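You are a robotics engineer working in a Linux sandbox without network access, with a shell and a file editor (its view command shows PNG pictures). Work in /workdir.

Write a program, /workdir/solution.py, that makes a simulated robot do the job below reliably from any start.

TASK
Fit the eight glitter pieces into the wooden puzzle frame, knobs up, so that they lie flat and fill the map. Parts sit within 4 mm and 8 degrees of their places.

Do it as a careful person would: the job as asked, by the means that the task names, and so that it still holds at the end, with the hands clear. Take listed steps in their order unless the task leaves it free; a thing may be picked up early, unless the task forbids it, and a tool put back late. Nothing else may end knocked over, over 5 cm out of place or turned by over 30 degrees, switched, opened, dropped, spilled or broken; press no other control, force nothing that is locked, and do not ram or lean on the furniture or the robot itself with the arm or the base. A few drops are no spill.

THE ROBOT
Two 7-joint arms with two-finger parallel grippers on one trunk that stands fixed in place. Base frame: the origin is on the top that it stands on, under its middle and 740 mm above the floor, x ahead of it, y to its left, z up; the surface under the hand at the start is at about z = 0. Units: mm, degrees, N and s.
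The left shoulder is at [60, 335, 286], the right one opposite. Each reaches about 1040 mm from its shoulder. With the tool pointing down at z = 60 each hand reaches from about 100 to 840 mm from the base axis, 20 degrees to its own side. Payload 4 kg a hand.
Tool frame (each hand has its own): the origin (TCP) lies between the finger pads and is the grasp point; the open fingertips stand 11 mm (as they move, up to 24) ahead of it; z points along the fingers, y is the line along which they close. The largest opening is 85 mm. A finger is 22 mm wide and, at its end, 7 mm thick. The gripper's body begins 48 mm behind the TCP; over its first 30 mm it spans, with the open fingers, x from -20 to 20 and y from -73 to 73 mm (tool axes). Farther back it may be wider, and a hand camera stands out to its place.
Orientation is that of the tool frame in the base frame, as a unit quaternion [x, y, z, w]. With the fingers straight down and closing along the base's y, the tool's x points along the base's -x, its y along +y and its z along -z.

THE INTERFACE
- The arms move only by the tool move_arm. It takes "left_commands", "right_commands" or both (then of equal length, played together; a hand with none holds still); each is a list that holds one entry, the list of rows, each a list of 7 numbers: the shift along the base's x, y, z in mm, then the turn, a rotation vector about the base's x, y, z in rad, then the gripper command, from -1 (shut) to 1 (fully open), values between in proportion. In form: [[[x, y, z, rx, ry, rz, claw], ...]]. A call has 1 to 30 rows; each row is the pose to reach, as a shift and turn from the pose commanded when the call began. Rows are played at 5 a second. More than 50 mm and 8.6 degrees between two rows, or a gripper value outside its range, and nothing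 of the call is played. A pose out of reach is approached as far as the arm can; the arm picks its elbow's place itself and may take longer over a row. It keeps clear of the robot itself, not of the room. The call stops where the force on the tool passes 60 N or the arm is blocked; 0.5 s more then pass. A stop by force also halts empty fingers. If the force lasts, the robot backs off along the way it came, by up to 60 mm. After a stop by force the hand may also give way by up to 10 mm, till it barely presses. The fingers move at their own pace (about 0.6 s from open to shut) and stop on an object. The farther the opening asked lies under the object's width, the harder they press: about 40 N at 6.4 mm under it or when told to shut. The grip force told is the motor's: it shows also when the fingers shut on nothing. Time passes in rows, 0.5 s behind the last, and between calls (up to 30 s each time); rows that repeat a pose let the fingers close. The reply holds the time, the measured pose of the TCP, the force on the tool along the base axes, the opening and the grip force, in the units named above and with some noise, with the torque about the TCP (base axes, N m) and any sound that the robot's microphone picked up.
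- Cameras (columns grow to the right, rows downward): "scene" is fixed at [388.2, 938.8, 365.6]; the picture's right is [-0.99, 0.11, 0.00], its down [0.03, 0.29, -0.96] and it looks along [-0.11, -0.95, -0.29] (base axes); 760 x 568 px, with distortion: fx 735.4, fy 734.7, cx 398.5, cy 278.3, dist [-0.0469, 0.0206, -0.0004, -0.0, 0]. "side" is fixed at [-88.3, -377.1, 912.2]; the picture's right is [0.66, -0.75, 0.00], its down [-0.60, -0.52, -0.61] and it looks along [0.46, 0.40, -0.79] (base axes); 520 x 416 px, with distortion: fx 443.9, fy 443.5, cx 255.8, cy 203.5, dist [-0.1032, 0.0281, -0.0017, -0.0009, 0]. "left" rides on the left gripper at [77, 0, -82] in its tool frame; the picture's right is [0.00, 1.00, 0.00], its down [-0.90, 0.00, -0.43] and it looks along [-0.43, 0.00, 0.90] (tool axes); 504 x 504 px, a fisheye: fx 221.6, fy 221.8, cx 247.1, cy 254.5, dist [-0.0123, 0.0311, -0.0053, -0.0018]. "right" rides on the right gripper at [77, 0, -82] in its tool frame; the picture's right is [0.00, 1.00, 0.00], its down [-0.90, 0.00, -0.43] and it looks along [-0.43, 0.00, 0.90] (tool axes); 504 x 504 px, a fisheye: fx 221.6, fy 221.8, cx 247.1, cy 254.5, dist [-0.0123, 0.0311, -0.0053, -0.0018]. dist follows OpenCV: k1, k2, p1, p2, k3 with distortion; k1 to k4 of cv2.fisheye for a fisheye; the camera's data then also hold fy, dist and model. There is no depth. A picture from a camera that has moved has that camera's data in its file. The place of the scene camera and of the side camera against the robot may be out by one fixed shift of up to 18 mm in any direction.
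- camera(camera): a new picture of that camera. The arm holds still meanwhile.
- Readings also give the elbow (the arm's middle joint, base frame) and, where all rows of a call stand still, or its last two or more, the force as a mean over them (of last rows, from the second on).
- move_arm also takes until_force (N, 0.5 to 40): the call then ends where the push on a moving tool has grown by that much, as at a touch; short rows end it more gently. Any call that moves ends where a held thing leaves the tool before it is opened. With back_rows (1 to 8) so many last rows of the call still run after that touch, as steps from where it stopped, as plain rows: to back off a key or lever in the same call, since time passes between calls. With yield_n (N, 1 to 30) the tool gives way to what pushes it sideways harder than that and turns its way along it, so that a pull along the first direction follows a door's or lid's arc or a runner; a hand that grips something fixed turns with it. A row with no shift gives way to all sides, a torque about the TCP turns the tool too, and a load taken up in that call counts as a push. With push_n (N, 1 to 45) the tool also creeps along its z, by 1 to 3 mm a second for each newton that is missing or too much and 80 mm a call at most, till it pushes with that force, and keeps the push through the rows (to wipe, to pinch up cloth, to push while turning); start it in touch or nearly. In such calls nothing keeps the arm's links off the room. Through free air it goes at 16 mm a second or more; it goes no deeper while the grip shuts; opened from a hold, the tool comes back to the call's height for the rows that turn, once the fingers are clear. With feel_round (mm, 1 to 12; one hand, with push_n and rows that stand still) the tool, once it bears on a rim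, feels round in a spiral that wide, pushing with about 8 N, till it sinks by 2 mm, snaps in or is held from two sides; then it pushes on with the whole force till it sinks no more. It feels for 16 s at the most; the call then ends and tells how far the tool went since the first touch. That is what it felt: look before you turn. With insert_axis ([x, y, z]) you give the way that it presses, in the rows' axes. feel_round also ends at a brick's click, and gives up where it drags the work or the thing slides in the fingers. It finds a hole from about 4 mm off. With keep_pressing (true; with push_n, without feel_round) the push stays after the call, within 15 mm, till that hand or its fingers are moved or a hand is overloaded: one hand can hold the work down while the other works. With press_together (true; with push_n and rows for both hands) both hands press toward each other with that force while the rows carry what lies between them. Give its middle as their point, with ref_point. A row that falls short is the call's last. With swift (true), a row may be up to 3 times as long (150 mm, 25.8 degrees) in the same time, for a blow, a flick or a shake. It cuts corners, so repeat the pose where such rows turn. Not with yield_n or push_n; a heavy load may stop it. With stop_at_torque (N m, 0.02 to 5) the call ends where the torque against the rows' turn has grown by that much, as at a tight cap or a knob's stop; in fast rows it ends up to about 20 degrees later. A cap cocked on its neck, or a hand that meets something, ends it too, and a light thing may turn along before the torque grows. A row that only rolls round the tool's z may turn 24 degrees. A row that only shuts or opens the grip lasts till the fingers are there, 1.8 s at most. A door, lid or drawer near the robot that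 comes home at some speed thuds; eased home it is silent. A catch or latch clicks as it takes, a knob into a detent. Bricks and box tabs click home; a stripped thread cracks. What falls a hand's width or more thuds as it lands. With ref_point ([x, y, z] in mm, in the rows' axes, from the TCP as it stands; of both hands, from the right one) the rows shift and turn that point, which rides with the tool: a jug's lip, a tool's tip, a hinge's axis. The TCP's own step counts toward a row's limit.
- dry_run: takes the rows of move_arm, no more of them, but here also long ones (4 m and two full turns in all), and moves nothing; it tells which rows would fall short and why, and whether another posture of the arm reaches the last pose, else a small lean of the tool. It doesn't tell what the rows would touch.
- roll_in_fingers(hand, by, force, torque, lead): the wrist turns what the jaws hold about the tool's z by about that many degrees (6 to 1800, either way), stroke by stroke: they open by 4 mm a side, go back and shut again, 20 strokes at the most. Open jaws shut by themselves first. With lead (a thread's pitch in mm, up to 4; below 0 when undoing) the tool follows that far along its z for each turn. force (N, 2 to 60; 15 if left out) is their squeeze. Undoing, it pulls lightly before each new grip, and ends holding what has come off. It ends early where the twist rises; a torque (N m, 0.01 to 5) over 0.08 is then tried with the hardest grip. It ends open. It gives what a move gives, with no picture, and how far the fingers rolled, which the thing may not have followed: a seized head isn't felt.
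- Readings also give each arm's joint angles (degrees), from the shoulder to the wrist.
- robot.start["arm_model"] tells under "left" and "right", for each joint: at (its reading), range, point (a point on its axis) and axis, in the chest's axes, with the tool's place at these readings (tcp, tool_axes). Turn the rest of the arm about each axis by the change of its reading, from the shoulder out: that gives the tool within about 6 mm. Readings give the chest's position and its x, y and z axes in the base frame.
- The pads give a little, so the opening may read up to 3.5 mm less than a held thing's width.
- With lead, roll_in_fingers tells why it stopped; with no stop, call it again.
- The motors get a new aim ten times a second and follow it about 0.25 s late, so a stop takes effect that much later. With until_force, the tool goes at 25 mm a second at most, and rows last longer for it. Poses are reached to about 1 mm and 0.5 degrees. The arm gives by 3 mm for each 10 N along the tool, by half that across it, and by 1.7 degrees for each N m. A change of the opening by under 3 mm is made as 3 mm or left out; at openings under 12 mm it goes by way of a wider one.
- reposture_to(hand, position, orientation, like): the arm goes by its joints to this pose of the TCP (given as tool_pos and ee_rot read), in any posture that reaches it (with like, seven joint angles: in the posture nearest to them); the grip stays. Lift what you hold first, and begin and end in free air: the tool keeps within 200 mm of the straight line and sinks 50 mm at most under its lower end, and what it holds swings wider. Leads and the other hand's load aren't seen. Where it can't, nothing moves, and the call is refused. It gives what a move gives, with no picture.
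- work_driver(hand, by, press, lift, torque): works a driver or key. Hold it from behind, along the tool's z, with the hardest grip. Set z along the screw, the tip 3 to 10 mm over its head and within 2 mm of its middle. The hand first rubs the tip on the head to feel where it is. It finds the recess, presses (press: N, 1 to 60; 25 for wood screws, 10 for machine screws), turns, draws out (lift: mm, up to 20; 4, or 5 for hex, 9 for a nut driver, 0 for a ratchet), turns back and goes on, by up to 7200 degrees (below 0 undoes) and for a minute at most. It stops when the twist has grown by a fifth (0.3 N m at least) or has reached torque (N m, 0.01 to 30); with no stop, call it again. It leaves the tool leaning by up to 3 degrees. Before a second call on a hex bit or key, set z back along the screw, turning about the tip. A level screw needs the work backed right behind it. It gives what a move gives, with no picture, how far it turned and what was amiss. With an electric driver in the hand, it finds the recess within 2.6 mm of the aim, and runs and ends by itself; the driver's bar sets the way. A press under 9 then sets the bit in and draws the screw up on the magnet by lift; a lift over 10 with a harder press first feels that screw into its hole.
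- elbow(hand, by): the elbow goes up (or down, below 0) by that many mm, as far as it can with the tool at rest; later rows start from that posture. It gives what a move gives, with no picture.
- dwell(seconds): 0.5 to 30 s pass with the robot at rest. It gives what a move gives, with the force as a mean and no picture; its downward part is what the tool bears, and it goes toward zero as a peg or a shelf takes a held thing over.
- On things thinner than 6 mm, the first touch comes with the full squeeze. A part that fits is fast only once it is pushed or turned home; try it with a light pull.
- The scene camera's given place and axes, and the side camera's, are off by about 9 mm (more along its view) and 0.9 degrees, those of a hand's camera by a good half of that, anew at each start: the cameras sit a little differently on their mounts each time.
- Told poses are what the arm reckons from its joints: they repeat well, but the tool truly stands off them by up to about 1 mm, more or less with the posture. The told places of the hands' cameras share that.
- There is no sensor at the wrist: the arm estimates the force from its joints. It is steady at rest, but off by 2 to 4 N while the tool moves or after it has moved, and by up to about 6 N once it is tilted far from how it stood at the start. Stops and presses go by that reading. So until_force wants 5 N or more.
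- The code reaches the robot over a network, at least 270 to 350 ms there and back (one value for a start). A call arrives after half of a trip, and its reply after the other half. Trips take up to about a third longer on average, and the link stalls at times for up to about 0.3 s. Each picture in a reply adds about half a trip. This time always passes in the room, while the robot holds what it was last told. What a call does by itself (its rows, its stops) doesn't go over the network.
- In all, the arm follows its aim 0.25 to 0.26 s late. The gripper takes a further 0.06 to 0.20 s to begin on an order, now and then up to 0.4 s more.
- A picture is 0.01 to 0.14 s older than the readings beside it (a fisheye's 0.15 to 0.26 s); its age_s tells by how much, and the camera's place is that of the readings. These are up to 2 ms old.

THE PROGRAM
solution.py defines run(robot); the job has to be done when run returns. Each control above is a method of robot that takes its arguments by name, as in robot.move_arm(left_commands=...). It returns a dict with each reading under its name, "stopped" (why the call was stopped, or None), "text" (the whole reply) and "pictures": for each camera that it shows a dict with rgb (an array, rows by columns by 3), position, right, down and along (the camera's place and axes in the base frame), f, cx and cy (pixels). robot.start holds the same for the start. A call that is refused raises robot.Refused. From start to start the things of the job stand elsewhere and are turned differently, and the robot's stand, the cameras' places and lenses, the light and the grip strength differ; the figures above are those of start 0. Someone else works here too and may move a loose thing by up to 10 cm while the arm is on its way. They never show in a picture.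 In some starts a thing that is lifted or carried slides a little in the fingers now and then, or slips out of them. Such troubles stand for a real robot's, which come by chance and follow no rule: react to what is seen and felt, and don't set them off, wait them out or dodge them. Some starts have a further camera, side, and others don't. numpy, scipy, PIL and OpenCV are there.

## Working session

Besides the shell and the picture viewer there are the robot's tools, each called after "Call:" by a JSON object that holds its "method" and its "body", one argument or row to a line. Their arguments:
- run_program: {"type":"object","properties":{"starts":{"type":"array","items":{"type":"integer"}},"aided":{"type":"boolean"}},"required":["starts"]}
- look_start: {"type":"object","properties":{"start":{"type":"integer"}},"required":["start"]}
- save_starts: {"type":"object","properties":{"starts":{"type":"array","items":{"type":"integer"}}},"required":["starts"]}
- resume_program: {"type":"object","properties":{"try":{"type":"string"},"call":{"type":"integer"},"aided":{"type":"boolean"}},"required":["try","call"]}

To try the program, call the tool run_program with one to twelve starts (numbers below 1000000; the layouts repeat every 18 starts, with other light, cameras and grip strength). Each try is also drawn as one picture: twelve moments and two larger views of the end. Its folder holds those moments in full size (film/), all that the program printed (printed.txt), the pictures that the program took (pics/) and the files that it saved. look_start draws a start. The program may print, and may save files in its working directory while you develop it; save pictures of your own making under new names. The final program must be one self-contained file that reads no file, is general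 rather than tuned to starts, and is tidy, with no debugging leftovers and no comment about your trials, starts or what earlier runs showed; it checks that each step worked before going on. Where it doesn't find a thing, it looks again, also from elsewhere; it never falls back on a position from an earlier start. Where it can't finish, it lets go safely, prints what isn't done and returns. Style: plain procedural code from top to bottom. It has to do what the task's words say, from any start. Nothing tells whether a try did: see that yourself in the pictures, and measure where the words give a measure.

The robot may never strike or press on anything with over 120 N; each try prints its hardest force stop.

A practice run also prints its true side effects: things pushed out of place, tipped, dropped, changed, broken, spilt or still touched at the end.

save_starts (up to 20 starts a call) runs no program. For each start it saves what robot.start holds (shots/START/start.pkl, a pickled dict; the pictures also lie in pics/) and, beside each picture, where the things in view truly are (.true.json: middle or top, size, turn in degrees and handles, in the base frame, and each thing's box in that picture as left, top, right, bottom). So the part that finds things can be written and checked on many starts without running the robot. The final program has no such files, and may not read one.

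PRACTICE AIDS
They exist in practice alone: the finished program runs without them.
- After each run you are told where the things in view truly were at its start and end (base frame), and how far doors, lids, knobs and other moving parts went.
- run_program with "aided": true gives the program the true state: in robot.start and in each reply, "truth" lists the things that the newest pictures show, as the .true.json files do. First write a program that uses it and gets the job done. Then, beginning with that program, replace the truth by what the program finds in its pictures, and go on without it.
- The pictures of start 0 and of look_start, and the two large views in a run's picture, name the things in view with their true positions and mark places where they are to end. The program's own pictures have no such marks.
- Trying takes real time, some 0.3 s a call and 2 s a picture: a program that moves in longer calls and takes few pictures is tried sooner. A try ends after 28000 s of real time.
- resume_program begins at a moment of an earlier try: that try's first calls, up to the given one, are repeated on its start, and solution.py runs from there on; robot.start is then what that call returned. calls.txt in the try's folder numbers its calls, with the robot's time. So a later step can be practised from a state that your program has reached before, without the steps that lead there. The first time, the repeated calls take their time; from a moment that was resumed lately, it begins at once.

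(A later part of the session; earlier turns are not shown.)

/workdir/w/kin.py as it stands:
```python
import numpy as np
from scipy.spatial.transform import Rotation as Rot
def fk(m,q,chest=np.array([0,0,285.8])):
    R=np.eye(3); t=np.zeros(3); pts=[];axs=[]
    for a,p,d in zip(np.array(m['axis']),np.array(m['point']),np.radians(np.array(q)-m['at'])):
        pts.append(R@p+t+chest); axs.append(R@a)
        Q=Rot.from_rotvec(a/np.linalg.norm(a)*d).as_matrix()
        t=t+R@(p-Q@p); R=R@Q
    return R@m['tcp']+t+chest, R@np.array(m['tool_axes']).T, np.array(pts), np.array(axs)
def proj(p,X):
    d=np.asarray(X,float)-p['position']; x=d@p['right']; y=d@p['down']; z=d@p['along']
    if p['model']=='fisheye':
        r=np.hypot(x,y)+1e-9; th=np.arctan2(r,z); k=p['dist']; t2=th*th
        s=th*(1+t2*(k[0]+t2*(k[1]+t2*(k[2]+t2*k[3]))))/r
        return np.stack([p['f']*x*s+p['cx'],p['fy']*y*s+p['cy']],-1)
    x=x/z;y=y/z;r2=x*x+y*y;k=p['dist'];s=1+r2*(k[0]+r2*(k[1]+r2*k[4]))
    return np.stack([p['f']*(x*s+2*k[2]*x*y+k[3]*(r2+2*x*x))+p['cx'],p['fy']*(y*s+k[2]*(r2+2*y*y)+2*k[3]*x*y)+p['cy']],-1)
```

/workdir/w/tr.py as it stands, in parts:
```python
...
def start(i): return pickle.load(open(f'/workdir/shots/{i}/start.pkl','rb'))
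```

View /workdir/w/a.png

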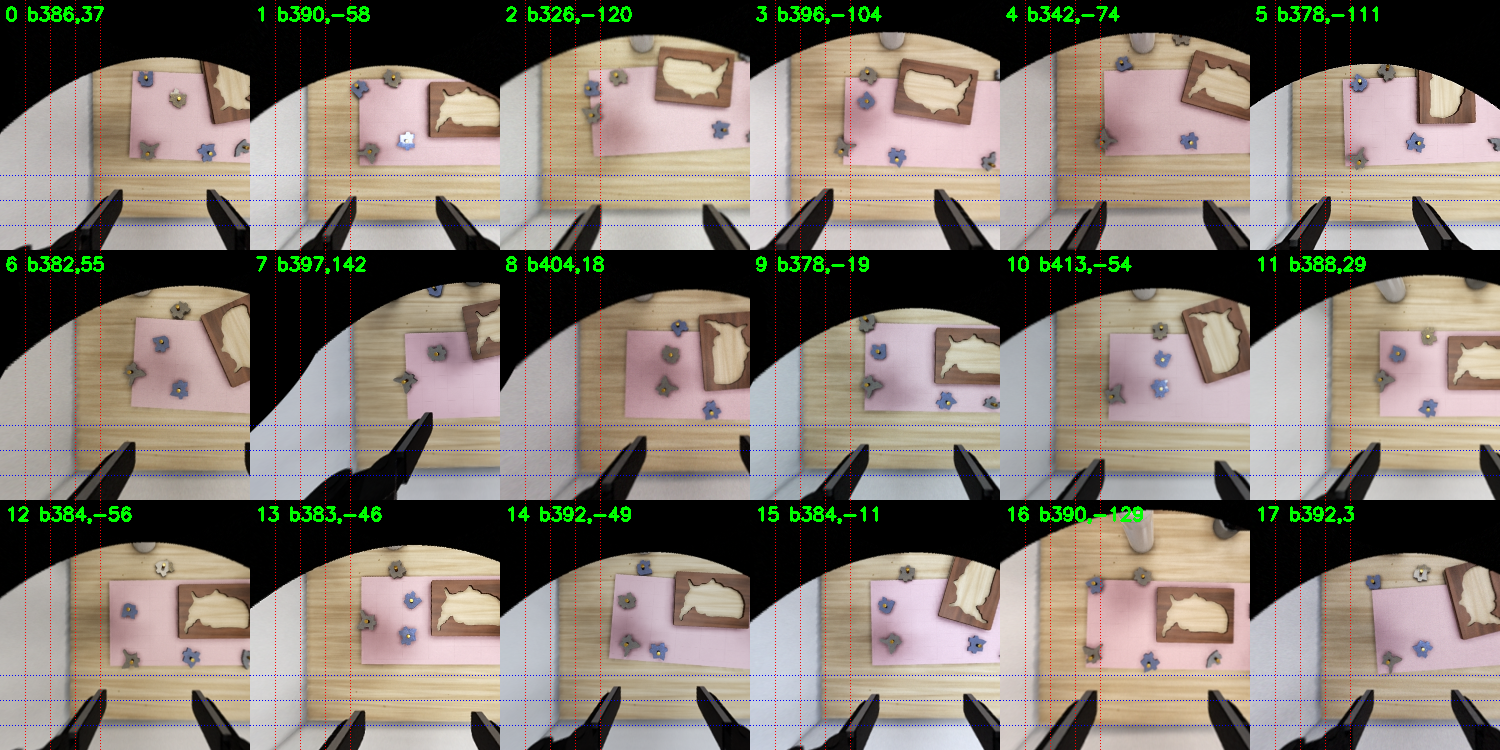

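```bash
cd /workdir/w; cat > rect.py <<'E'
from kin import *; from tr import *; import cv2
L=pickle.load(open('/workdir/runs/004_start9/log.pkl','rb'))
def rz(a): return Rot.from_euler('z',a,degrees=True).as_matrix()
def rect(p,c,yaw,z,hw,hh,res):
    X,Y=np.meshgrid(np.arange(-hw,hw,res),np.arange(hh,-hh,-res))
    P=np.stack([X,Y,0*X],-1)@rz(yaw).T+[c[0],c[1],z]
    uv=proj(p,P).astype(np.float32)
    return cv2.remap(p['rgb'][:,:,::-1],uv[...,0],uv[...,1],cv2.INTER_CUBIC)
if __name__=='__main__':
    ims=[rect(l['pic'],l['tag']['centre'],l['tag']['yaw'],16,55,55,.55) for l in L if l['tag']['name']=='puzzle piece']
    print(len(ims))
    cv2.imwrite('a.png',np.vstack([np.hstack(ims[8*r:8*r+8]) for r in range(4)]))
E
python3 rect.py
```

```text
32
```

View /workdir/w/a.png

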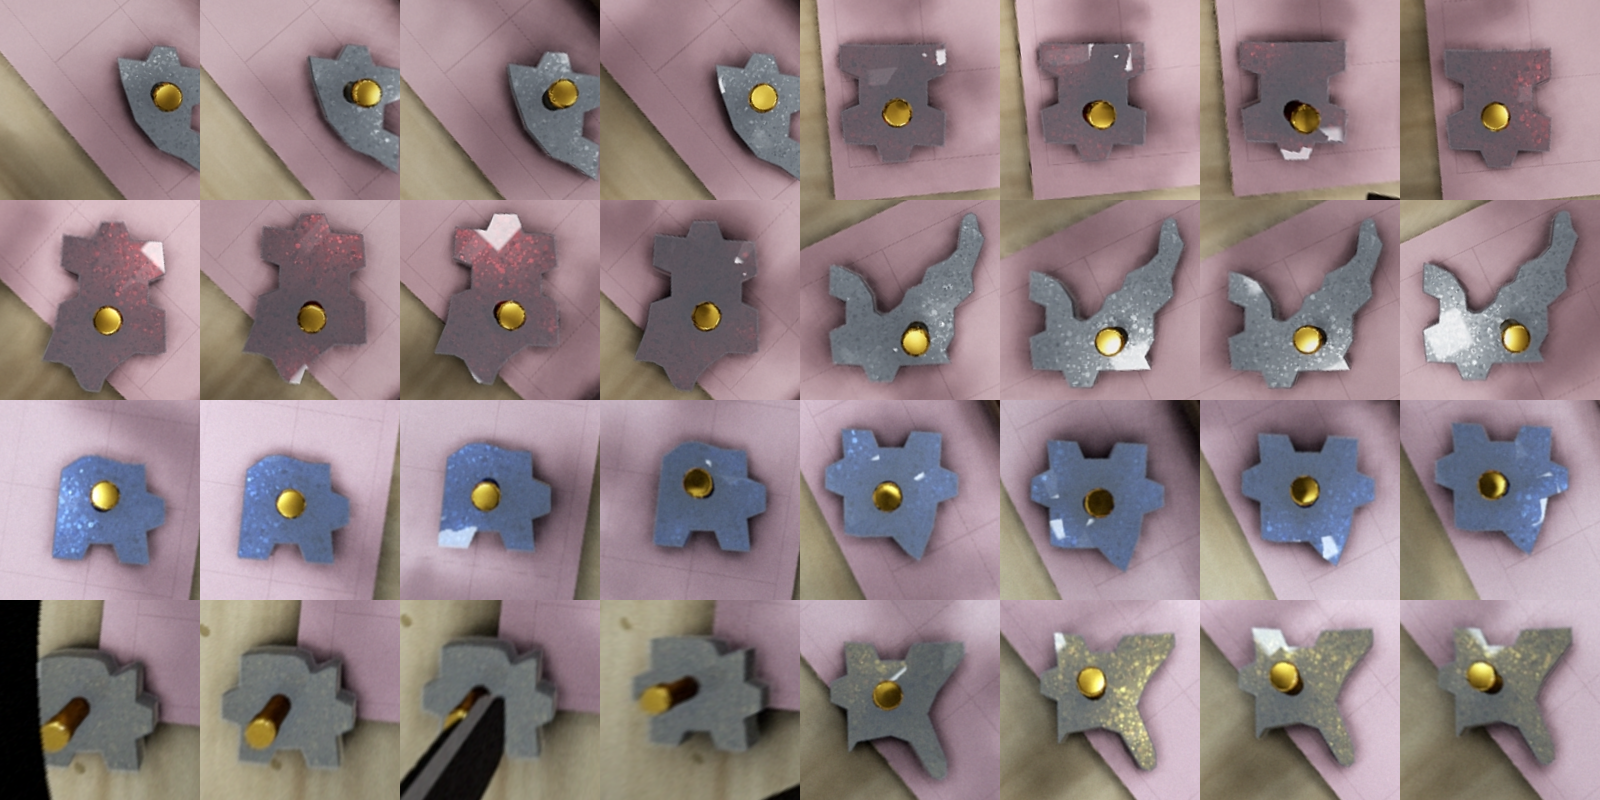

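```bash
cd /workdir; cat > w/mot.py <<'E'
import numpy as np, pickle, os, time
from scipy.spatial.transform import Rotation as Rot
from scipy.optimize import least_squares
np.set_printoptions(precision=1,suppress=True,linewidth=200)
R0=np.diag([-1.,1,-1])
S={}
def Rz(a): return Rot.from_euler('z',a,degrees=True).as_matrix()
def pose(h):
    r=S['r']; return np.array(r[h+'_tool_pos'],float), Rot.from_quat(r[h+'_ee_rot']).as_matrix()
def joints(h): return np.array(S['r'][h+'_joint angles'])
def fk(h,q):
    m=S['model'][h]; chest=S['chest']
    R=np.eye(3); t=np.zeros(3); pts=[];axs=[]
    for a,p,d in zip(np.array(m['axis']),np.array(m['point']),np.radians(np.array(q)-m['at'])):
        pts.append(R@p+t+chest); axs.append(R@a)
        Q=Rot.from_rotvec(a/np.linalg.norm(a)*d).as_matrix()
        t=t+R@(p-Q@p); R=R@Q
    return R@m['tcp']+t+chest, R@np.array(m['tool_axes']).T, np.array(pts), np.array(axs)
def ik(h,p,R,j3=0):
    sg=1 if h=='left' else -1
    q=np.array([-sg*np.degrees(np.arctan2(p[1]-sg*330,p[0]-60)),35,j3,110,0,35,0.])
    for it in range(60):
        t,Q,P,A=fk(h,q)
        e=np.r_[(p-t)/300,Rot.from_matrix(R@Q.T).as_rotvec()]
        if it==0:
            q[6]=np.degrees(e[3:]@A[6]); continue
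        if np.abs(e).max()<1e-4: break
        J=np.vstack([np.cross(A,t-P).T/300,A.T]); J[:,2]=0
        d=J.T@np.linalg.solve(J@J.T+1e-4*np.eye(6),e)
        q+=np.degrees(d*min(1,0.4/np.abs(d).max()))
    q[6]=(q[6]+180)%360-180
    return q,np.abs(e).max()<1e-3
def rep(h,r,p,R,tag=''):
    t0=S['r']['time']; S['r']=r
    p1,R1=pose(h)
    print(tag,h[0],'dt %.1f'%(r['time']-t0),'err',p1-p,np.degrees(Rot.from_matrix(R1@R.T).as_rotvec()),r['stopped'] or '',joints(h),'elb',np.array(r[h+'_elbow']).round())
def repost(robot,h,p,R,j3=0):
    p=np.array(p,float); q,ok=ik(h,p,R,j3)
    try: r=robot.reposture_to(hand=h,position=p.tolist(),orientation=Rot.from_matrix(R).as_quat().tolist(),like=q.tolist())
    except robot.Refused as e:
        print('refused',e,p,q,ok); return False
    rep(h,r,p,R,'REP %s'%q.round()); return True
def line(robot,h,p,R,g=1.0,step=45,ang=8,**kw):
    p0,Ra=pose(h)
    rv=Rot.from_matrix(R@Ra.T).as_rotvec(); d=np.array(p)-p0
    n=int(max(1,np.ceil(np.linalg.norm(d)/step),np.ceil(np.degrees(np.linalg.norm(rv))/ang)))
    rows=[[float(x) for x in (*(d*k/n),*(rv*k/n),g)] for k in range(1,n+1)]
    r=robot.move_arm(**{h+'_commands':[rows]},**kw); rep(h,r,p,R,'LIN'); return r
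def init(robot):
    S['r']=robot.start; S['model']=robot.start['arm_model']; S['chest']=np.array(robot.start['chest position'])
E
cat w/mot.py > solution.py; cat >> solution.py <<'E'
def run(robot):
    init(robot)
    for h,sg in (('left',1),('right',-1)):
        repost(robot,h,[420,sg*250,150],Rz(sg*60)@R0)
        print(S['r']['text'] if h=='left' else '')
        line(robot,h,[420,sg*250,70],Rz(sg*60)@R0)
        line(robot,h,[420,sg*250,150],Rz(sg*60)@R0)
        line(robot,h,[300,sg*0,150],Rz(sg*60)@R0)
        line(robot,h,[420,sg*250,150],Rz(sg*60)@R0)
        for k in range(2):
            r=robot.move_arm(**{h+'_commands':[[[0,0,0,0,0,sg*np.radians(20*i),1] for i in range(1,6)]]}); rep(h,r,[420,sg*250,150],Rz(sg*(160+100*k))@R0,'ROLL')
        repost(robot,h,[420,sg*250,150],Rz(sg*260)@R0)
        repost(robot,h,[420,sg*250,100],Rz(sg*60)@R0)
        repost(robot,h,[300,sg*50,100],Rz(sg*160)@R0)
        line(robot,h,[300,sg*50,100],Rz(sg*200)@R0)
        repost(robot,h,[300,sg*50,100],Rz(sg*200)@R0,25)
        for k in range(2):
            r=robot.dwell(seconds=3); rep(h,r,*pose(h),'DWELL')
        line(robot,h,[300,sg*50,60],Rz(sg*200)@R0,step=4)
        line(robot,h,[300,sg*50,100],Rz(sg*200)@R0,step=4)
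        repost(robot,h,[350,sg*330,250],Rz(sg*90)@R0)
    h='left'
    for w in (15,30):
        g=w/85*2-1
        repost(robot,h,[420,150,60],Rz(90)@R0)
        line(robot,h,[420,150,45],Rz(90)@R0,g=g,step=4)
        r=line(robot,h,[420,150,15],Rz(90)@R0,g=g,step=2,until_force=6); print(r['left_width'],r['left_tool_pos'],r['left_contact_force'])
        r=robot.dwell(seconds=1); print(r['left_tool_pos'],r['left_contact_force']); S['r']=r
        line(robot,h,[420,150,60],Rz(90)@R0,g=g)
        robot.camera(camera=h)
E
```

```text
(no output)
```

Call:
{"method": "run_program", "body": {
  "starts": [9]
}}

```text
start 9: the program ran to its end; ended at 153 s after 46 calls; force stops 0; side effects: none; picture: runs/005_start9/film.png
truly, at the start (base frame, mm): puzzle frame middle [335.0, -18.0, 19.0], turned -91.0 degrees; puzzle piece middle [317.0, -373.0, 21.0], turned -82.0 degrees; puzzle piece middle [517.0, 64.0, 21.0], turned 139.0 degrees; puzzle piece middle [268.0, 354.0, 21.0], turned -96.0 degrees; puzzle piece middle [505.0, -111.0, 21.0], turned 152.0 degrees; puzzle piece middle [206.0, -418.0, 21.0], turned 5.0 degrees; puzzle piece middle [380.0, 360.0, 21.0], turned -137.0 degrees; puzzle piece middle [262.0, 235.0, 21.0], turned 64.0 degrees; puzzle piece middle [451.0, -407.0, 21.0], turned 50.0 degrees; work board middle [378.0, -19.0, 4.0], turned -91.0 degrees
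truly, at the end (base frame, mm): puzzle frame middle [335.0, -18.0, 19.0], turned -91.0 degrees; puzzle piece middle [368.0, -373.0, 21.0], turned -85.0 degrees; puzzle piece middle [517.0, 64.0, 21.0], turned 139.0 degrees; puzzle piece middle [268.0, 354.0, 21.0], turned -96.0 degrees; puzzle piece middle [505.0, -111.0, 21.0], turned 152.0 degrees; puzzle piece middle [206.0, -418.0, 21.0], turned 5.0 degrees; puzzle piece middle [380.0, 360.0, 21.0], turned -137.0 degrees; puzzle piece middle [262.0, 235.0, 21.0], turned 64.0 degrees; puzzle piece middle [451.0, -407.0, 21.0], turned 50.0 degrees; work board middle [378.0, -19.0, 4.0], turned -91.0 degrees
0 err [ 0.2  0.2 -0.2] [-0.2 -0.2  0.1]  [ 49.4  26.    0.  118.1   0.4  35.9 -29.5] elb [ 184. -193.  664.]
LIN r dt 2.1 err [ 0.  -0.5  0. ] [ 0.3 -0.2 -0.3]  [ 57.1  25.8  10.8 118.8  -8.3  35.7 -60.8] elb [ 165. -178.  664.]
REP [ 68.  27.  25. 119. -18.  38. -51.] r dt 1.6 err [-0.2  0.4  0.4] [-0.1 -0.1 -0. ]  [ 66.9  26.9  23.6 118.6 -17.   37.7 -52.1] elb [ 141. -155.  660.]
DWELL r dt 3.9 err [0.1 0.  0.1] [ 0.  -0.  -0.1]  [ 66.9  26.9  23.5 118.6 -16.9  37.7 -52.2] elb [ 141. -155.  660.]
DWELL r dt 3.9 err [0. 0. 0.] [0. 0. 0.]  [ 66.9  26.9  23.5 118.6 -16.9  37.7 -52.2] elb [ 141. -155.  660.]
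LIN r dt 3.1 err [-0.1 -0.4 -1. ] [-0.1 -0.1 -0.1]  [ 63.8  32.1  19.9 120.7 -20.6  30.5 -48.9] elb [ 165. -130.  641.]
LIN r dt 3.1 err [0.3 0.  0.7] [ 0.3 -0.2  0.4]  [ 66.   26.5  22.7 119.1 -17.   37.  -51.4] elb [ 143. -159.  661.]
REP [ -0.   2.   0. 116.  -0.  62.  90.] r dt 8.2 err [-0.6  0.1  0.3] [ 0.2  0.1 -0.2]  [  6.4   1.4   7.  116.3  -0.4  62.3  90.6] elb [  72. -334.  706.]
REP [ 26.  34.   0. 114.  -0.  32.  64.] l dt 2.6 err [ 0.4 -0.5 -0.2] [ 0.2 -0.2 -0.3]  [ 27.   33.9   0.6 113.8  -0.2  32.2  63.9] elb [272. 228. 635.]
LIN l dt 1.6 err [-0.4  1.1  0.1] [-0.3  0.3  0.2]  [ 25.8  35.8  -0.2 114.3  -0.7  30.1  64.6] elb [284. 228. 627.]
LIN l dt 2.8 err [-0.2  0.  17.3] [-0.3  0.3  0.2] stopped in row 10 (left hand): the force on the tool changed by as much as was asked; the commanded pose now lies on the row's line, as far along as the tool got [ 25.9  37.5  -0.3 114.6  -0.6  28.   64.4] elb [293. 223. 620.]
14.8 [419.8, 150.0, 32.3] [0.9, 0.3, 0.9]
[419.9, 150.0, 32.4] [0.7, 0.5, 0.5]
LIN l dt 1.1 err [-0.2  0.7 -0.3] [-0.  -0.3  0.2]  [ 26.7  33.7   0.3 114.3   0.1  31.7  63.4] elb [271. 230. 636.]
REP [ 26.  34.   0. 114.  -0.  32.  64.] l dt 1.7 err [ 0.   0.5 -0.6] [ 0.1 -0.2  0.2]  [ 26.7  33.8   0.3 114.1   0.1  31.8  63.4] elb [272. 230. 635.]
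LIN l dt 1.8 err [ 0.1 -0.1  0.5] [0.2 0.3 0.1]  [ 26.5  35.8   0.  114.    0.   30.5  63.5] elb [283. 225. 627.]
LIN l dt 2.8 err [-0.3 -0.2 16.5] [ 0.   0.2 -0.2] stopped in row 10 (left hand): the force on the tool changed by as much as was asked; the commanded pose now lies on the row's line, as far along as the tool got [ 26.1  37.6  -0.3 114.7   0.2  27.9  63.6] elb [293. 222. 619.]
30.0 [419.7, 149.8, 31.5] [0.1, -0.4, -0.4]
[419.9, 149.6, 31.6] [0.1, -0.5, -0.6]
LIN l dt 1.2 err [ 0.4 -0.2  0.1] [-0.2 -0.2 -0.2]  [ 25.9  33.8  -0.6 114.    0.4  31.9  63.4] elb [273. 233. 636.]
```

```bash
cd /workdir/runs; cat $(ls -d 0*_start9 | tail -1)/printed.txt | grep -v "^right_\|^chest" | cut -c1-220
```

```text
REP [ 12.  20.   0. 115.  -0.  45. 108.] l dt 3.3 err [-0.2 -0.1  0.2] [-0.1  0.1  0.3]  [ 12.   20.3  -0.4 114.4   0.1  45.5 107.4] elb [204. 305. 681.]
time: 3.3
left_tool_pos: [419.8, 249.9, 150.2]
left_ee_rot: [-0.502, 0.865, 0.0, -0.001]
left_contact_force: [0.8, -0.2, -1.0]
left_ft_torque: [0.28, 0.47, 0.21]
left_width: 85.2
left_gripper_force: 0.0
left_joint angles: [12.0, 20.3, -0.4, 114.4, 0.1, 45.5, 107.4]
left_elbow: [204.0, 305.1, 681.1]
LIN l dt 1.3 err [-0.2 -0.2 -0.6] [ 0.   0.  -0.7]  [ 11.6  30.   -1.1 119.7   1.1  30.3 107.1] elb [267. 293. 650.]
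LIN l dt 1.3 err [0.1 0.3 0.5] [ 0.  -0.3  0.3]  [ 10.7  20.1  -2.  114.6   1.   45.1 106.3] elb [203. 308. 681.]
LIN l dt 2.3 err [-0.1 -0.4 -0.3] [ 0.2 -0.1  0.3]  [ 49.2  24.8  -6.7 107.1   4.1  48.4  61.8] elb [179. 201. 668.]
LIN l dt 2.3 err [ 0.1  0.6 -0.2] [-0.3  0.3  0.1]  [ 11.   20.4  -1.1 114.2  -0.1  45.6 108. ] elb [205. 307. 680.]
ROLL l dt 2.1 err [0.9 0.2 0.4] [-0.4 -0.4 -0. ]  [ 61.4  35.7  73.3 116.4 -41.2  59.1  52.3] elb [189. 115. 624.]
ROLL l dt 2.5 err [ 0.5  0.  -0.3] [ 0.2 -0.   0.2]  [ 63.9  65.3 105.  116.1 -61.3  91.3 -24.1] elb [241. -10. 456.]
REP [ 12.  20.   0. 115.  -0.  45. -92.] l dt 6.2 err [ 0.   0.2 -0.2] [-0.2  0.1 -0.2]  [ 12.9  20.3   1.1 114.4  -0.9  45.4 -91. ] elb [203. 303. 680.]
REP [ 12.  26.   0. 118.  -0.  36. 108.] l dt 11.1 err [-0.1  0.  -0.3] [ 0.1 -0.1  0.1]  [ 10.7  26.   -2.3 118.1   1.8  35.8 105.8] elb [242. 301. 664.]
REP [ 49.  26.   0. 118.  -0.  36. -29.] l dt 7.9 err [ 0.5 -0.3 -0.2] [ 0.1 -0.  -0.1]  [ 49.2  26.1   0.  118.    0.1  36.  -29.2] elb [185. 194. 664.]
LIN l dt 2.1 err [-0.7  0.8  0.2] [-0.1  0.1  0. ]  [ 57.3  25.9  10.9 118.6  -8.3  36.2 -60.8] elb [165. 178. 664.]
REP [ 68.  27.  25. 119. -18.  38. -51.] l dt 1.8 err [-0.1  0.  -0.6] [-0.1  0.1  0. ]  [ 66.6  26.9  23.5 118.8 -17.5  37.5 -51.3] elb [142. 155. 660.]
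DWELL l dt 3.9 err [0.  0.1 0.1] [0. 0. 0.]  [ 66.5  26.9  23.5 118.8 -17.5  37.5 -51.3] elb [142. 155. 660.]
DWELL l dt 3.9 err [0. 0. 0.] [0. 0. 0.]  [ 66.5  26.9  23.5 118.8 -17.5  37.5 -51.3] elb [142. 155. 660.]
LIN l dt 2.8 err [ 0.2 -0.1  0.1] [-0.   0.1  0. ]  [ 63.7  32.   20.  120.6 -21.1  30.7 -48.2] elb [165. 131. 642.]
LIN l dt 2.9 err [0.  0.2 0.4] [ 0.3  0.1 -0.1]  [ 66.9  26.9  23.6 118.6 -16.8  37.8 -52.1] elb [141. 155. 660.]
REP [ -0.   2.   0. 116.  -0.  62.  90.] l dt 8.3 err [-0.1  0.3 -0.1] [-0.2 -0.1  0.2]  [  9.3   1.3  10.  116.6  -0.4  62.   90.7] elb [ 71. 334. 706.]
REP [ 12.  20.   0. 115.  -0.  45. 108.] r dt 3.8 err [-0.1 -0.1  0.5] [-0.2 -0.1 -0. ]  [ 11.9  20.2  -0.8 114.5   0.8  45.3 106.9] elb [ 203. -305.  681.]

LIN r dt 1.4 err [ 0.4 -0.1 -0.3] [0.4 0.2 0.2]  [ 10.6  30.1  -1.8 119.4   1.   30.7 107.1] elb [ 268. -296.  650.]
LIN r dt 1.3 err [-0.3  0.2 -0.3] [-0.2 -0.3 -0.4]  [ 12.3  20.1  -0.4 114.8   0.6  44.8 106.6] elb [ 202. -305.  681.]
LIN r dt 2.4 err [ 0.   0.4 -0.1] [-0.1  0.1  0.3]  [ 49.7  24.7  -5.6 107.    3.1  48.5  63.5] elb [ 178. -200.  668.]
LIN r dt 2.5 err [-0.4 -1.1  0. ] [0.3 0.2 0.3]  [ 11.3  20.3  -0.8 114.4   0.   45.6 108.3] elb [ 204. -307.  680.]
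ROLL r dt 2.2 err [0.4 0.2 0.2] [ 0.  -0.2 -0.1]  [ 61.5  35.8  73.1 116.2 -40.7  59.2  51.6] elb [ 188. -114.  624.]
ROLL r dt 2.5 err [ 0.2 -0.2  0.5] [-0.1 -0.1 -0.2]  [ 63.8  65.4 105.4 116.3 -61.4  91.7 -23.9] elb [242.  10. 455.]
REP [ 12.  20.   0. 115.  -0.  45. -92.] r dt 6.1 err [ 0.1 -0.2 -0.4] [-0.   0.3  0.1]  [ 13.5  20.4   1.5 114.3  -0.7  45.7 -91.4] elb [ 204. -301.  680.]
REP [ 12.  26.   0. 118.  -0.  36. 108.] r dt 11.0 err [0.1 0.1 0.3] [ 0.1 -0.1 -0.2]  [ 10.2  26.1  -2.7 118.    1.8  35.9 105.7] elb [ 243. -303.  664.]
REP [ 49.  26.   0. 118.  -0.  36. -29.] r dt 8.0 err [ 0.2  0.2 -0.2] [-0.2 -0.2  0.1]  [ 49.4  26.    0.  118.1   0.4  35.9 -29.5] elb [ 184. -193.  664.]
LIN r dt 2.1 err [ 0.  -0.5  0. ] [ 0.3 -0.2 -0.3]  [ 57.1  25.8  10.8 118.8  -8.3  35.7 -60.8] elb [ 165. -178.  664.]
REP [ 68.  27.  25. 119. -18.  38. -51.] r dt 1.6 err [-0.2  0.4  0.4] [-0.1 -0.1 -0. ]  [ 66.9  26.9  23.6 118.6 -17.   37.7 -52.1] elb [ 141. -155.  660.]
DWELL r dt 3.9 err [0.1 0.  0.1] [ 0.  -0.  -0.1]  [ 66.9  26.9  23.5 118.6 -16.9  37.7 -52.2] elb [ 141. -155.  660.]
DWELL r dt 3.9 err [0. 0. 0.] [0. 0. 0.]  [ 66.9  26.9  23.5 118.6 -16.9  37.7 -52.2] elb [ 141. -155.  660.]
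LIN r dt 3.1 err [-0.1 -0.4 -1. ] [-0.1 -0.1 -0.1]  [ 63.8  32.1  19.9 120.7 -20.6  30.5 -48.9] elb [ 165. -130.  641.]
LIN r dt 3.1 err [0.3 0.  0.7] [ 0.3 -0.2  0.4]  [ 66.   26.5  22.7 119.1 -17.   37.  -51.4] elb [ 143. -159.  661.]
REP [ -0.   2.   0. 116.  -0.  62.  90.] r dt 8.2 err [-0.6  0.1  0.3] [ 0.2  0.1 -0.2]  [  6.4   1.4   7.  116.3  -0.4  62.3  90.6] elb [  72. -334.  706.]
REP [ 26.  34.   0. 114.  -0.  32.  64.] l dt 2.6 err [ 0.4 -0.5 -0.2] [ 0.2 -0.2 -0.3]  [ 27.   33.9   0.6 113.8  -0.2  32.2  63.9] elb [272. 228. 635.]
LIN l dt 1.6 err [-0.4  1.1  0.1] [-0.3  0.3  0.2]  [ 25.8  35.8  -0.2 114.3  -0.7  30.1  64.6] elb [284. 228. 627.]
LIN l dt 2.8 err [-0.2  0.  17.3] [-0.3  0.3  0.2] stopped in row 10 (left hand): the force on the tool changed by as much as was asked; the commanded pose now lies on the row's line, as far along as the tool got [ 25.9 
14.8 [419.8, 150.0, 32.3] [0.9, 0.3, 0.9]
[419.9, 150.0, 32.4] [0.7, 0.5, 0.5]
LIN l dt 1.1 err [-0.2  0.7 -0.3] [-0.  -0.3  0.2]  [ 26.7  33.7   0.3 114.3   0.1  31.7  63.4] elb [271. 230. 636.]
REP [ 26.  34.   0. 114.  -0.  32.  64.] l dt 1.7 err [ 0.   0.5 -0.6] [ 0.1 -0.2  0.2]  [ 26.7  33.8   0.3 114.1   0.1  31.8  63.4] elb [272. 230. 635.]
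LIN l dt 1.8 err [ 0.1 -0.1  0.5] [0.2 0.3 0.1]  [ 26.5  35.8   0.  114.    0.   30.5  63.5] elb [283. 225. 627.]
LIN l dt 2.8 err [-0.3 -0.2 16.5] [ 0.   0.2 -0.2] stopped in row 10 (left hand): the force on the tool changed by as much as was asked; the commanded pose now lies on the row's line, as far along as the tool got [ 26.1 
30.0 [419.7, 149.8, 31.5] [0.1, -0.4, -0.4]
[419.9, 149.6, 31.6] [0.1, -0.5, -0.6]
LIN l dt 1.2 err [ 0.4 -0.2  0.1] [-0.2 -0.2 -0.2]  [ 25.9  33.8  -0.6 114.    0.4  31.9  63.4] elb [273. 233. 636.]
```

```bash
cd /workdir; cat w/mot.py > solution.py; cat >> solution.py <<'E'
def run(robot):
    init(robot)
    T=robot.start['truth']; log=[]
    fr=[t for t in T if t['name']=='puzzle frame'][0]
    ps=[t for t in T if t['name']=='puzzle piece']
    def shot(h,p,yaw,tag):
        sg=1 if h=='left' else -1
        d=np.hypot(p[0]-60,p[1]-sg*330)
        if d<270 or d>700: return
        q,ok=ik(h,p,Rz(yaw)@R0)
        if not ok or abs(q[6])>170: return
        p0,Ra=pose(h)
        if np.linalg.norm((p0-p)[:2])>130:
            if p0[2]<125: line(robot,h,[p0[0],p0[1],130],Ra)
            if not repost(robot,h,[p[0],p[1],max(130,p[2])],Rz(yaw)@R0): return
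            line(robot,h,p,Rz(yaw)@R0)
        elif not repost(robot,h,p,Rz(yaw)@R0): return
        S['r']=robot.dwell(seconds=0.5)
        c=robot.camera(camera=h)
        log.append(dict(h=h,tag=tag,pos=pose(h)[0],R=pose(h)[1],pic=c['pictures'][h],j=joints(h),truth=c['truth']))
    repost(robot,'right',[380,-330,300],Rz(-90)@R0)
    for h,sg in (('left',1),('right',-1)):
        yaws=[70,160,250,340]
        for t in ps:
            if (t['centre'][1]-fr['centre'][1]>0)!=(h=='left'): continue
            for y in yaws:
                shot(h,np.r_[t['centre'][:2],60]+Rz(sg*y)@[50,0,0],sg*y,t)
            yaws=yaws[::-1]
        for y in yaws:
            for z,off in ((150,40),(60,110),(60,10)):
                shot(h,np.r_[fr['centre'][:2],z]+Rz(sg*y)@[off,0,0],sg*y,fr)
        line(robot,h,pose(h)[0]+[0,0,100],pose(h)[1])
        repost(robot,h,[380,sg*330,300],Rz(sg*90)@R0)
    pickle.dump(log,open('log.pkl','wb'))
E
```

```text
(no output)
```

Call:
{"method": "run_program", "body": {
  "starts": [11,0,14],
  "aided": true
}}

```text
start 11: the program ran to its end; ended at 332 s after 145 calls; force stops 0; side effects: none; picture: runs/006_start11/film.png
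truly, at the start (base frame, mm): puzzle frame middle [345.0, 28.0, 19.0], turned -89.0 degrees; puzzle piece middle [317.0, -308.0, 21.0], turned -17.0 degrees; puzzle piece middle [492.0, 245.0, 21.0], turned 143.0 degrees; puzzle piece middle [305.0, 332.0, 21.0], turned 23.0 degrees; puzzle piece middle [525.0, -188.0, 21.0], turned -11.0 degrees; puzzle piece middle [245.0, -189.0, 21.0], turned -159.0 degrees; puzzle piece middle [460.0, 423.0, 21.0], turned -40.0 degrees; puzzle piece middle [184.0, 269.0, 18.0], turned 162.0 degrees; puzzle piece middle [424.0, -367.0, 21.0], turned 51.0 degrees; work board middle [388.0, 29.0, 4.0], turned -89.0 degrees
truly, at the end (base frame, mm): puzzle frame middle [345.0, 28.0, 19.0], turned -89.0 degrees; puzzle piece middle [317.0, -308.0, 21.0], turned -17.0 degrees; puzzle piece middle [492.0, 245.0, 21.0], turned 143.0 degrees; puzzle piece middle [305.0, 332.0, 21.0], turned 23.0 degrees; puzzle piece middle [525.0, -188.0, 21.0], turned -11.0 degrees; puzzle piece middle [245.0, -189.0, 21.0], turned -159.0 degrees; puzzle piece middle [460.0, 423.0, 21.0], turned -40.0 degrees; puzzle piece middle [184.0, 269.0, 18.0], turned 162.0 degrees; puzzle piece middle [424.0, -367.0, 21.0], turned 51.0 degrees; work board middle [388.0, 29.0, 4.0], turned -89.0 degrees
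 0.1 -0.3]  [-12.9  33.   -0.3 116.    0.4  31.1 122. ] elb [ 282. -386.  639.]
LIN r dt 1.7 err [-0.2  0.4  0.5] [ 0.1 -0.1  0. ]  [-13.6  24.5  -1.3 112.2   0.7  43.2 121.6] elb [ 228. -376.  669.]
REP [ 47.  28.   0. 102.  -0.  51.  63.] r dt 4.0 err [ 0.   0.4 -0.2] [0.1 0.1 0.1]  [ 47.2  27.6   0.7 101.7  -0.5  50.7  63.8] elb [ 196. -190.  659.]
LIN r dt 1.0 err [-0.1  0.2 -0.2] [0.1 0.1 0.1]  [ 47.2  27.6   0.6 101.7  -0.6  50.7  63.8] elb [ 197. -191.  659.]
REP [ 38.  35.   0. 112.  -0.  33.  72.] r dt 2.4 err [ 0.3 -0.2  0.3] [0.1 0.1 0.1]  [ 37.8  34.6  -0.3 112.1   0.1  33.4  72. ] elb [ 252. -188.  632.]
REP [ 50.  38.   0. 104.  -0.  38.  60.] r dt 2.2 err [-0.5 -0.  -0.2] [-0.1  0.1  0.1]  [ 50.3  38.    0.1 104.    0.   38.1  59.9] elb [ 230. -134.  617.]
REP [ 54.  26.   0. 105.  -0.  49. -34.] r dt 6.2 err [ 0.1 -0.   0.7] [ 0.2 -0.1 -0.2]  [ 54.4  25.9   0.6 104.6  -0.4  49.3 -33.8] elb [ 171. -183.  664.]
REP [ 60.  31.   0. 120.  -0.  28. -40.] r dt 2.6 err [ 0.1 -0.5  0.1] [ 0.1 -0.1 -0.2]  [ 60.4  31.1   0.2 120.5  -0.3  28.3 -40.1] elb [ 172. -144.  646.]
REP [ 52.  38.   0. 105.  -0.  38. -32.] r dt 2.2 err [ 0.1 -0.1 -0.6] [ 0.1  0.  -0.1]  [ 51.7  37.8  -0.3 104.7   0.2  37.5 -32.2] elb [ 224. -131.  618.]
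REP [  55.   32.    0.   93.   -0.   54. -125.] r dt 6.2 err [-0.2 -0.3 -0.5] [0.1 0.1 0.1]  [  56.9   32.1    2.5   93.6   -1.7   54.4 -123.8] elb [ 186. -146.  642.]
REP [  62.   45.    0.   89.   -0.   47. -132.] r dt 2.1 err [-0.1  0.4 -0.6] [-0.1  0.1  0.1]  [  62.6   44.7    1.6   88.7   -1.5   46.8 -130.4] elb [201. -70. 585.]
REP [  52.   39.    0.  102.   -0.   39. -122.] r dt 2.2 err [-0.4 -0.1  0.7] [0.2 0.1 0.1]  [  53.1   38.7    1.2  102.1   -1.4   39.1 -121. ] elb [ 222. -122.  614.]
REP [ 49.  34.   0.  91.  -0.  56. 151.] r dt 15.3 err [-0.1 -0.5 -0.4] [ 0.2  0.  -0.1]  [ 46.2  33.6  -4.1  91.    2.6  55.4 148.9] elb [ 225. -166.  637.]
REP [ 45.  48.   0.  82.  -0.  51. 155.] r dt 2.1 err [ 0.  -0.4 -0.5] [0.1 0.  0. ]  [ 45.6  47.7   0.5  81.8  -0.6  50.5 155.1] elb [ 282. -111.  569.]
REP [ 51.  39.   0. 101.  -0.  40. 149.] r dt 2.4 err [-0.5  0.1  0. ] [0.1 0.  0. ]  [ 50.1  39.2  -0.9 101.4   0.8  39.4 148.6] elb [ 235. -130.  612.]
LIN r dt 2.1 err [-0.3  0.   0.2] [ 0.1 -0.1 -0. ]  [ 48.6  29.9  -2.9  95.4   1.5  54.7 147.9] elb [ 202. -176.  651.]
REP [ -0.   3.   0. 105.  -0.  72.  90.] r dt 3.9 err [-0.5 -0.1  0.1] [ 0.  -0.2  0.2]  [  3.3   2.6   3.7 105.2  -0.2  72.1  90.6] elb [  80. -334.  706.]

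start 0: the program ran to its end; ended at 354 s after 156 calls; force stops 0; side effects: none; picture: runs/006_start0/film.png
truly, at the start (base frame, mm): puzzle frame middle [250.0, 19.0, 17.0], turned 10.0 degrees; puzzle piece middle [232.0, -313.0, 21.0], turned -85.0 degrees; puzzle piece middle [496.0, 51.0, 21.0], turned 18.0 degrees; puzzle piece middle [296.0, 387.0, 21.0], turned -8.0 degrees; puzzle piece middle [511.0, -74.0, 21.0], turned -151.0 degrees; puzzle piece middle [308.0, -190.0, 21.0], turned -117.0 degrees; puzzle piece middle [467.0, 405.0, 21.0], turned -94.0 degrees; puzzle piece middle [352.0, 246.0, 21.0], turned -61.0 degrees; puzzle piece middle [507.0, -297.0, 21.0], turned -177.0 degrees; work board middle [386.0, 37.0, 4.0], turned -93.0 degrees
truly, at the end (base frame, mm): puzzle frame middle [250.0, 19.0, 17.0], turned 10.0 degrees; puzzle piece middle [232.0, -313.0, 21.0], turned -85.0 degrees; puzzle piece middle [496.0, 51.0, 21.0], turned 18.0 degrees; puzzle piece middle [296.0, 387.0, 21.0], turned -8.0 degrees; puzzle piece middle [511.0, -74.0, 21.0], turned -151.0 degrees; puzzle piece middle [308.0, -190.0, 21.0], turned -117.0 degrees; puzzle piece middle [467.0, 405.0, 21.0], turned -94.0 degrees; puzzle piece middle [352.0, 246.0, 21.0], turned -61.0 degrees; puzzle piece middle [507.0, -297.0, 21.0], turned -177.0 degrees; work board middle [386.0, 37.0, 4.0], turned -93.0 degrees
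.  -0.2 -0.3]  [ -2.9  39.1  -1.5 101.7   1.5  39.2 110.3] elb [ 324. -349.  613.]
LIN r dt 1.7 err [ 0.4 -0.3  1.1] [-0.1 -0.1 -0. ]  [ -2.7  31.9  -1.2  98.1   0.8  49.7 110.9] elb [ 282. -346.  643.]
REP [ 57.  21.   0. 114.  -0.  46.  53.] r dt 3.8 err [ 0.   0.1 -0.1] [ 0.  -0.2  0.2]  [ 56.7  20.6   0.  114.    0.1  45.4  53.4] elb [ 146. -209.  680.]
LIN r dt 1.0 err [ 0.3 -0.  -0.1] [ 0.1 -0.1 -0.4]  [ 56.6  20.6   0.1 113.9   0.   45.4  53.1] elb [ 146. -209.  680.]
REP [ 47.  29.   0. 126.  -0.  25.  63.] r dt 2.5 err [-0.1  0.1  0. ] [0.1 0.1 0.2]  [ 46.2  28.8  -0.8 126.4   0.8  24.8  62.5] elb [ 204. -188.  655.]
REP [ 60.  33.   0. 116.  -0.  31.  50.] r dt 2.1 err [-0.  -0.  -0.1] [0.  0.  0.2]  [ 60.1  33.   -0.1 116.    0.2  31.   49.8] elb [ 179. -134.  639.]
REP [ 65.  20.   0. 115.  -0.  45. -45.] r dt 6.3 err [0.1 0.1 0.1] [0.2 0.  0. ]  [ 65.9  20.1   0.9 114.7  -0.7  45.1 -44.6] elb [ 124. -200.  681.]
REP [ 74.  28.   0. 128.  -0.  24. -54.] r dt 2.5 err [-0.2  0.3 -0.4] [0.2 0.  0. ]  [ 74.4  28.    0.3 128.5  -0.6  23.3 -53.5] elb [ 118. -141.  657.]
REP [ 62.  33.   0. 116.  -0.  31. -42.] r dt 2.1 err [ 0.2  0.  -0.1] [0.2 0.3 0. ]  [ 61.4  32.9  -0.8 116.2   0.4  30.9 -42.3] elb [ 174. -132.  639.]
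REP [  65.   26.    0.  104.   -0.   50. -135.] r dt 6.1 err [-0.1  0.1  0.6] [ 0.  0. -0.]  [  67.    26.1    2.3  104.3   -1.3   49.7 -134.2] elb [ 137. -162.  664.]
REP [  71.   40.    0.   99.   -0.   41. -141.] r dt 2.2 err [ 0.1 -0.3 -0.8] [-0.2 -0.  -0. ]  [  72.9   40.3    2.5   98.9   -2.3   41.  -139.3] elb [145. -71. 607.]
REP [  62.   34.    0.  113.   -0.   33. -132.] r dt 2.1 err [0.6 0.  0.3] [ 0.1  0.1 -0. ]  [  63.7   33.9    2.1  113.6   -2.3   32.5 -130.1] elb [ 169. -122.  635.]
REP [ 58.  27.   0. 104.  -0.  50. 142.] r dt 15.1 err [ 0.2 -0.2  0. ] [ 0.1  0.2 -0.2]  [ 54.8  26.7  -3.7 103.5   1.9  49.9 140.5] elb [ 173. -179.  662.]
REP [ 53.  41.   0.  97.  -0.  42. 147.] r dt 2.1 err [ 0.5  0.3 -0.6] [ 0.1  0.4 -0.2]  [ 51.5  41.2  -1.5  96.9   1.   42.1 146.5] elb [ 237. -117.  603.]
REP [ 60.  34.   0. 113.  -0.  33. 140.] r dt 2.2 err [ 0.  -0.3  0.4] [ 0.1  0.1 -0.2]  [ 58.4  34.   -2.4 113.4   2.1  32.5 137.7] elb [ 188. -132.  635.]
LIN r dt 1.8 err [-0.2  0.1  1. ] [ 0.  -0.2  0.1]  [ 58.2  23.1  -2.7 107.1   1.3  49.8 138.3] elb [ 151. -193.  673.]
REP [ -0.   3.   0. 105.  -0.  72.  90.] r dt 3.6 err [-0.1 -0.2 -0.2] [ 0.1 -0.2 -0.2]  [  3.7   2.6   4.3 105.3  -0.3  72.   90.5] elb [  80. -334.  706.]

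start 14: the program ran to its end; ended at 321 s after 145 calls; force stops 0; side effects: none; picture: runs/006_start14/film.png
truly, at the start (base frame, mm): puzzle frame middle [301.0, -69.0, 19.0], turned -93.0 degrees; puzzle piece middle [165.0, -330.0, 13.0], turned -164.0 degrees; puzzle piece middle [552.0, 164.0, 21.0], turned 43.0 degrees; puzzle piece middle [333.0, 172.0, 21.0], turned -136.0 degrees; puzzle piece middle [501.0, -271.0, 21.0], turned 97.0 degrees; puzzle piece middle [301.0, -395.0, 21.0], turned -69.0 degrees; puzzle piece middle [406.0, 287.0, 21.0], turned 145.0 degrees; puzzle piece middle [103.0, 138.0, 13.0], turned 149.0 degrees; puzzle piece middle [477.0, -394.0, 21.0], turned 43.0 degrees; work board middle [392.0, -49.0, 4.0], turned -95.0 degrees
truly, at the end (base frame, mm): puzzle frame middle [301.0, -69.0, 19.0], turned -93.0 degrees; puzzle piece middle [165.0, -330.0, 13.0], turned -164.0 degrees; puzzle piece middle [552.0, 164.0, 21.0], turned 43.0 degrees; puzzle piece middle [333.0, 172.0, 21.0], turned -136.0 degrees; puzzle piece middle [501.0, -271.0, 21.0], turned 97.0 degrees; puzzle piece middle [301.0, -395.0, 21.0], turned -69.0 degrees; puzzle piece middle [406.0, 287.0, 21.0], turned 145.0 degrees; puzzle piece middle [103.0, 138.0, 13.0], turned 149.0 degrees; puzzle piece middle [477.0, -394.0, 21.0], turned 43.0 degrees; work board middle [392.0, -49.0, 4.0], turned -95.0 degrees
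[-13.   32.1  -0.6 118.3   0.6  29.6  32.1] elb [ 276. -386.  642.]
REP [-15.  38.   0. 105.  -0.  37. 125.] r dt 6.1 err [ 0.3  0.6 -0.2] [ 0.2  0.  -0.2]  [-15.7  37.8  -1.7 104.7   1.5  37.6 123. ] elb [ 307. -405.  619.]
LIN r dt 1.8 err [-0.4 -0.5  0.6] [-0.1 -0.1 -0. ]  [-16.5  30.5  -2.7 101.2   1.7  48.4 122.8] elb [ 263. -396.  648.]
REP [ 41.  17.   0. 120.  -0.  43.  69.] r dt 3.9 err [ 0.2  0.3 -0.1] [ 0.  -0.2  0.2]  [ 38.8  17.1  -2.8 119.6   1.2  43.2  67.8] elb [ 160. -257.  688.]
LIN r dt 1.0 err [ 0.4 -0.2 -0.3] [ 0.2  0.  -0.4]  [ 38.8  17.1  -2.7 119.6   1.1  43.2  67.5] elb [ 160. -257.  688.]
REP [ 29.  28.   0. 129.  -0.  23.  81.] r dt 2.6 err [-0.5 -0.4 -0.1] [ 0.2  0.  -0.3]  [ 27.4  27.8  -2.3 129.    2.5  23.2  78. ] elb [ 236. -245.  658.]
REP [ 46.  30.   0. 123.  -0.  27.  64.] r dt 2.4 err [ 0.1 -0.1 -0.3] [0.  0.  0.2]  [ 44.4  30.1  -1.5 123.4   1.6  26.6  63. ] elb [ 214. -186.  650.]
REP [ 50.  15.   0. 123.  -0.  42. -30.] r dt 6.2 err [-0.   0.4  0.4] [0.1 0.  0. ]  [ 51.5  14.9   1.5 122.8  -0.7  42.2 -29.5] elb [ 132. -249.  692.]
REP [ 48.  30.   0. 124.  -0.  26. -28.] r dt 2.3 err [-0.  -0.3 -0.2] [0.1 0.1 0. ]  [ 48.4  29.6   1.  124.3  -1.5  26.1 -26.2] elb [ 202. -178.  652.]
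REP [  52.   21.    0.  113.   -0.   46. -122.] r dt 6.2 err [-0.   0.2  0.2] [ 0.1 -0.3 -0. ]  [  53.8   20.7    1.5  113.6   -0.6   45.4 -122.1] elb [ 152. -213.  679.]
REP [  61.   35.    0.  111.   -0.   34. -131.] r dt 2.1 err [-0.8 -0.1 -0.7] [-0.  -0.3 -0. ]  [  62.1   35.     1.7  111.2   -1.4   33.6 -129.7] elb [ 178. -119.  630.]
REP [  48.   31.    0.  122.   -0.   28. -118.] r dt 2.2 err [-0.1 -0.2  0. ] [ 0.3 -0.2 -0.2]  [  47.8   30.5   -0.9  122.1    1.    27.1 -119.6] elb [ 207. -176.  648.]
REP [ 44.  23.   0. 110.  -0.  47. 156.] r dt 15.2 err [-0.3  0.2  0.2] [-0.   0.1 -0.1]  [ 41.2  22.8  -4.4 110.3   2.3  47.1 153.2] elb [ 186. -227.  674.]
REP [ 41.  38.   0. 103.  -0.  38. 159.] r dt 2.2 err [ 0.4  0.7 -0.2] [-0.   0.2 -0.1]  [ 38.6  38.6  -3.2 103.    3.1  38.7 156.3] elb [ 268. -171.  615.]
REP [ 46.  31.   0. 121.  -0.  28. 154.] r dt 2.4 err [0.  0.1 0.1] [ 0.  -0.1 -0.1]  [ 43.4  31.1  -4.1 120.8   4.5  28.2 149.1] elb [ 221. -185.  646.]
LIN r dt 2.2 err [-0.5 -0.2  0.4] [ 0.  -0.1 -0. ]  [ 42.5  18.8  -4.9 114.4   2.1  46.8 151.3] elb [ 163. -243.  684.]
REP [ -0.   3.   0. 105.  -0.  72.  90.] r dt 4.2 err [-0.5  0.3  0. ] [ 0.1 -0.1 -0.2]  [  5.7   2.6   6.3 105.3  -0.4  72.   90.6] elb [  80. -333.  706.]
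```

```bash
cd /workdir/w; python3 -c "
from rect import *
D={i:pickle.load(open(f'/workdir/runs/006_start{i}/log.pkl','rb')) for i in (0,11,14)}
from collections import Counter
for i,L in D.items(): print(i,Counter((l['h'][0],SZ.get((int(l['tag']['size'][0]),int(l['tag']['size'][1])),'F')) for l in L))
L=[l for l in D[11] if l['tag']['name']=='puzzle frame']
l=L[3]
im=rect(l['pic'],l['tag']['centre'],l['tag']['yaw'],29,150,110,.2)
for x in range(-140,141,20):
    im[::8,int((x+150)/.2)]=(255,0,0); cv2.putText(im,str(x),(int((x+150)/.2),14),0,.5,(255,0,0),1)
for y in range(-100,101,20):
    im[int((110-y)/.2),::8]=(255,0,0); cv2.putText(im,str(y),(0,int((110-y)/.2)),0,.5,(255,0,0),1)
cv2.imwrite('a.png',im)
"
```

```text
0 Counter({('l', 'F'): 12, ('r', 'F'): 12, ('l', 0): 4, ('l', 3): 4, ('r', 6): 4, ('r', 5): 3, ('l', 1): 2, ('l', 7): 2, ('r', 4): 2})
11 Counter({('l', 'F'): 12, ('r', 'F'): 12, ('l', 3): 4, ('r', 6): 4, ('l', 0): 3, ('r', 5): 3, ('r', 2): 2, ('l', 1): 1, ('r', 4): 1})
14 Counter({('l', 'F'): 12, ('r', 'F'): 11, ('l', 3): 4, ('r', 5): 4, ('r', 6): 4, ('l', 0): 3, ('l', 1): 2, ('r', 4): 2})
```

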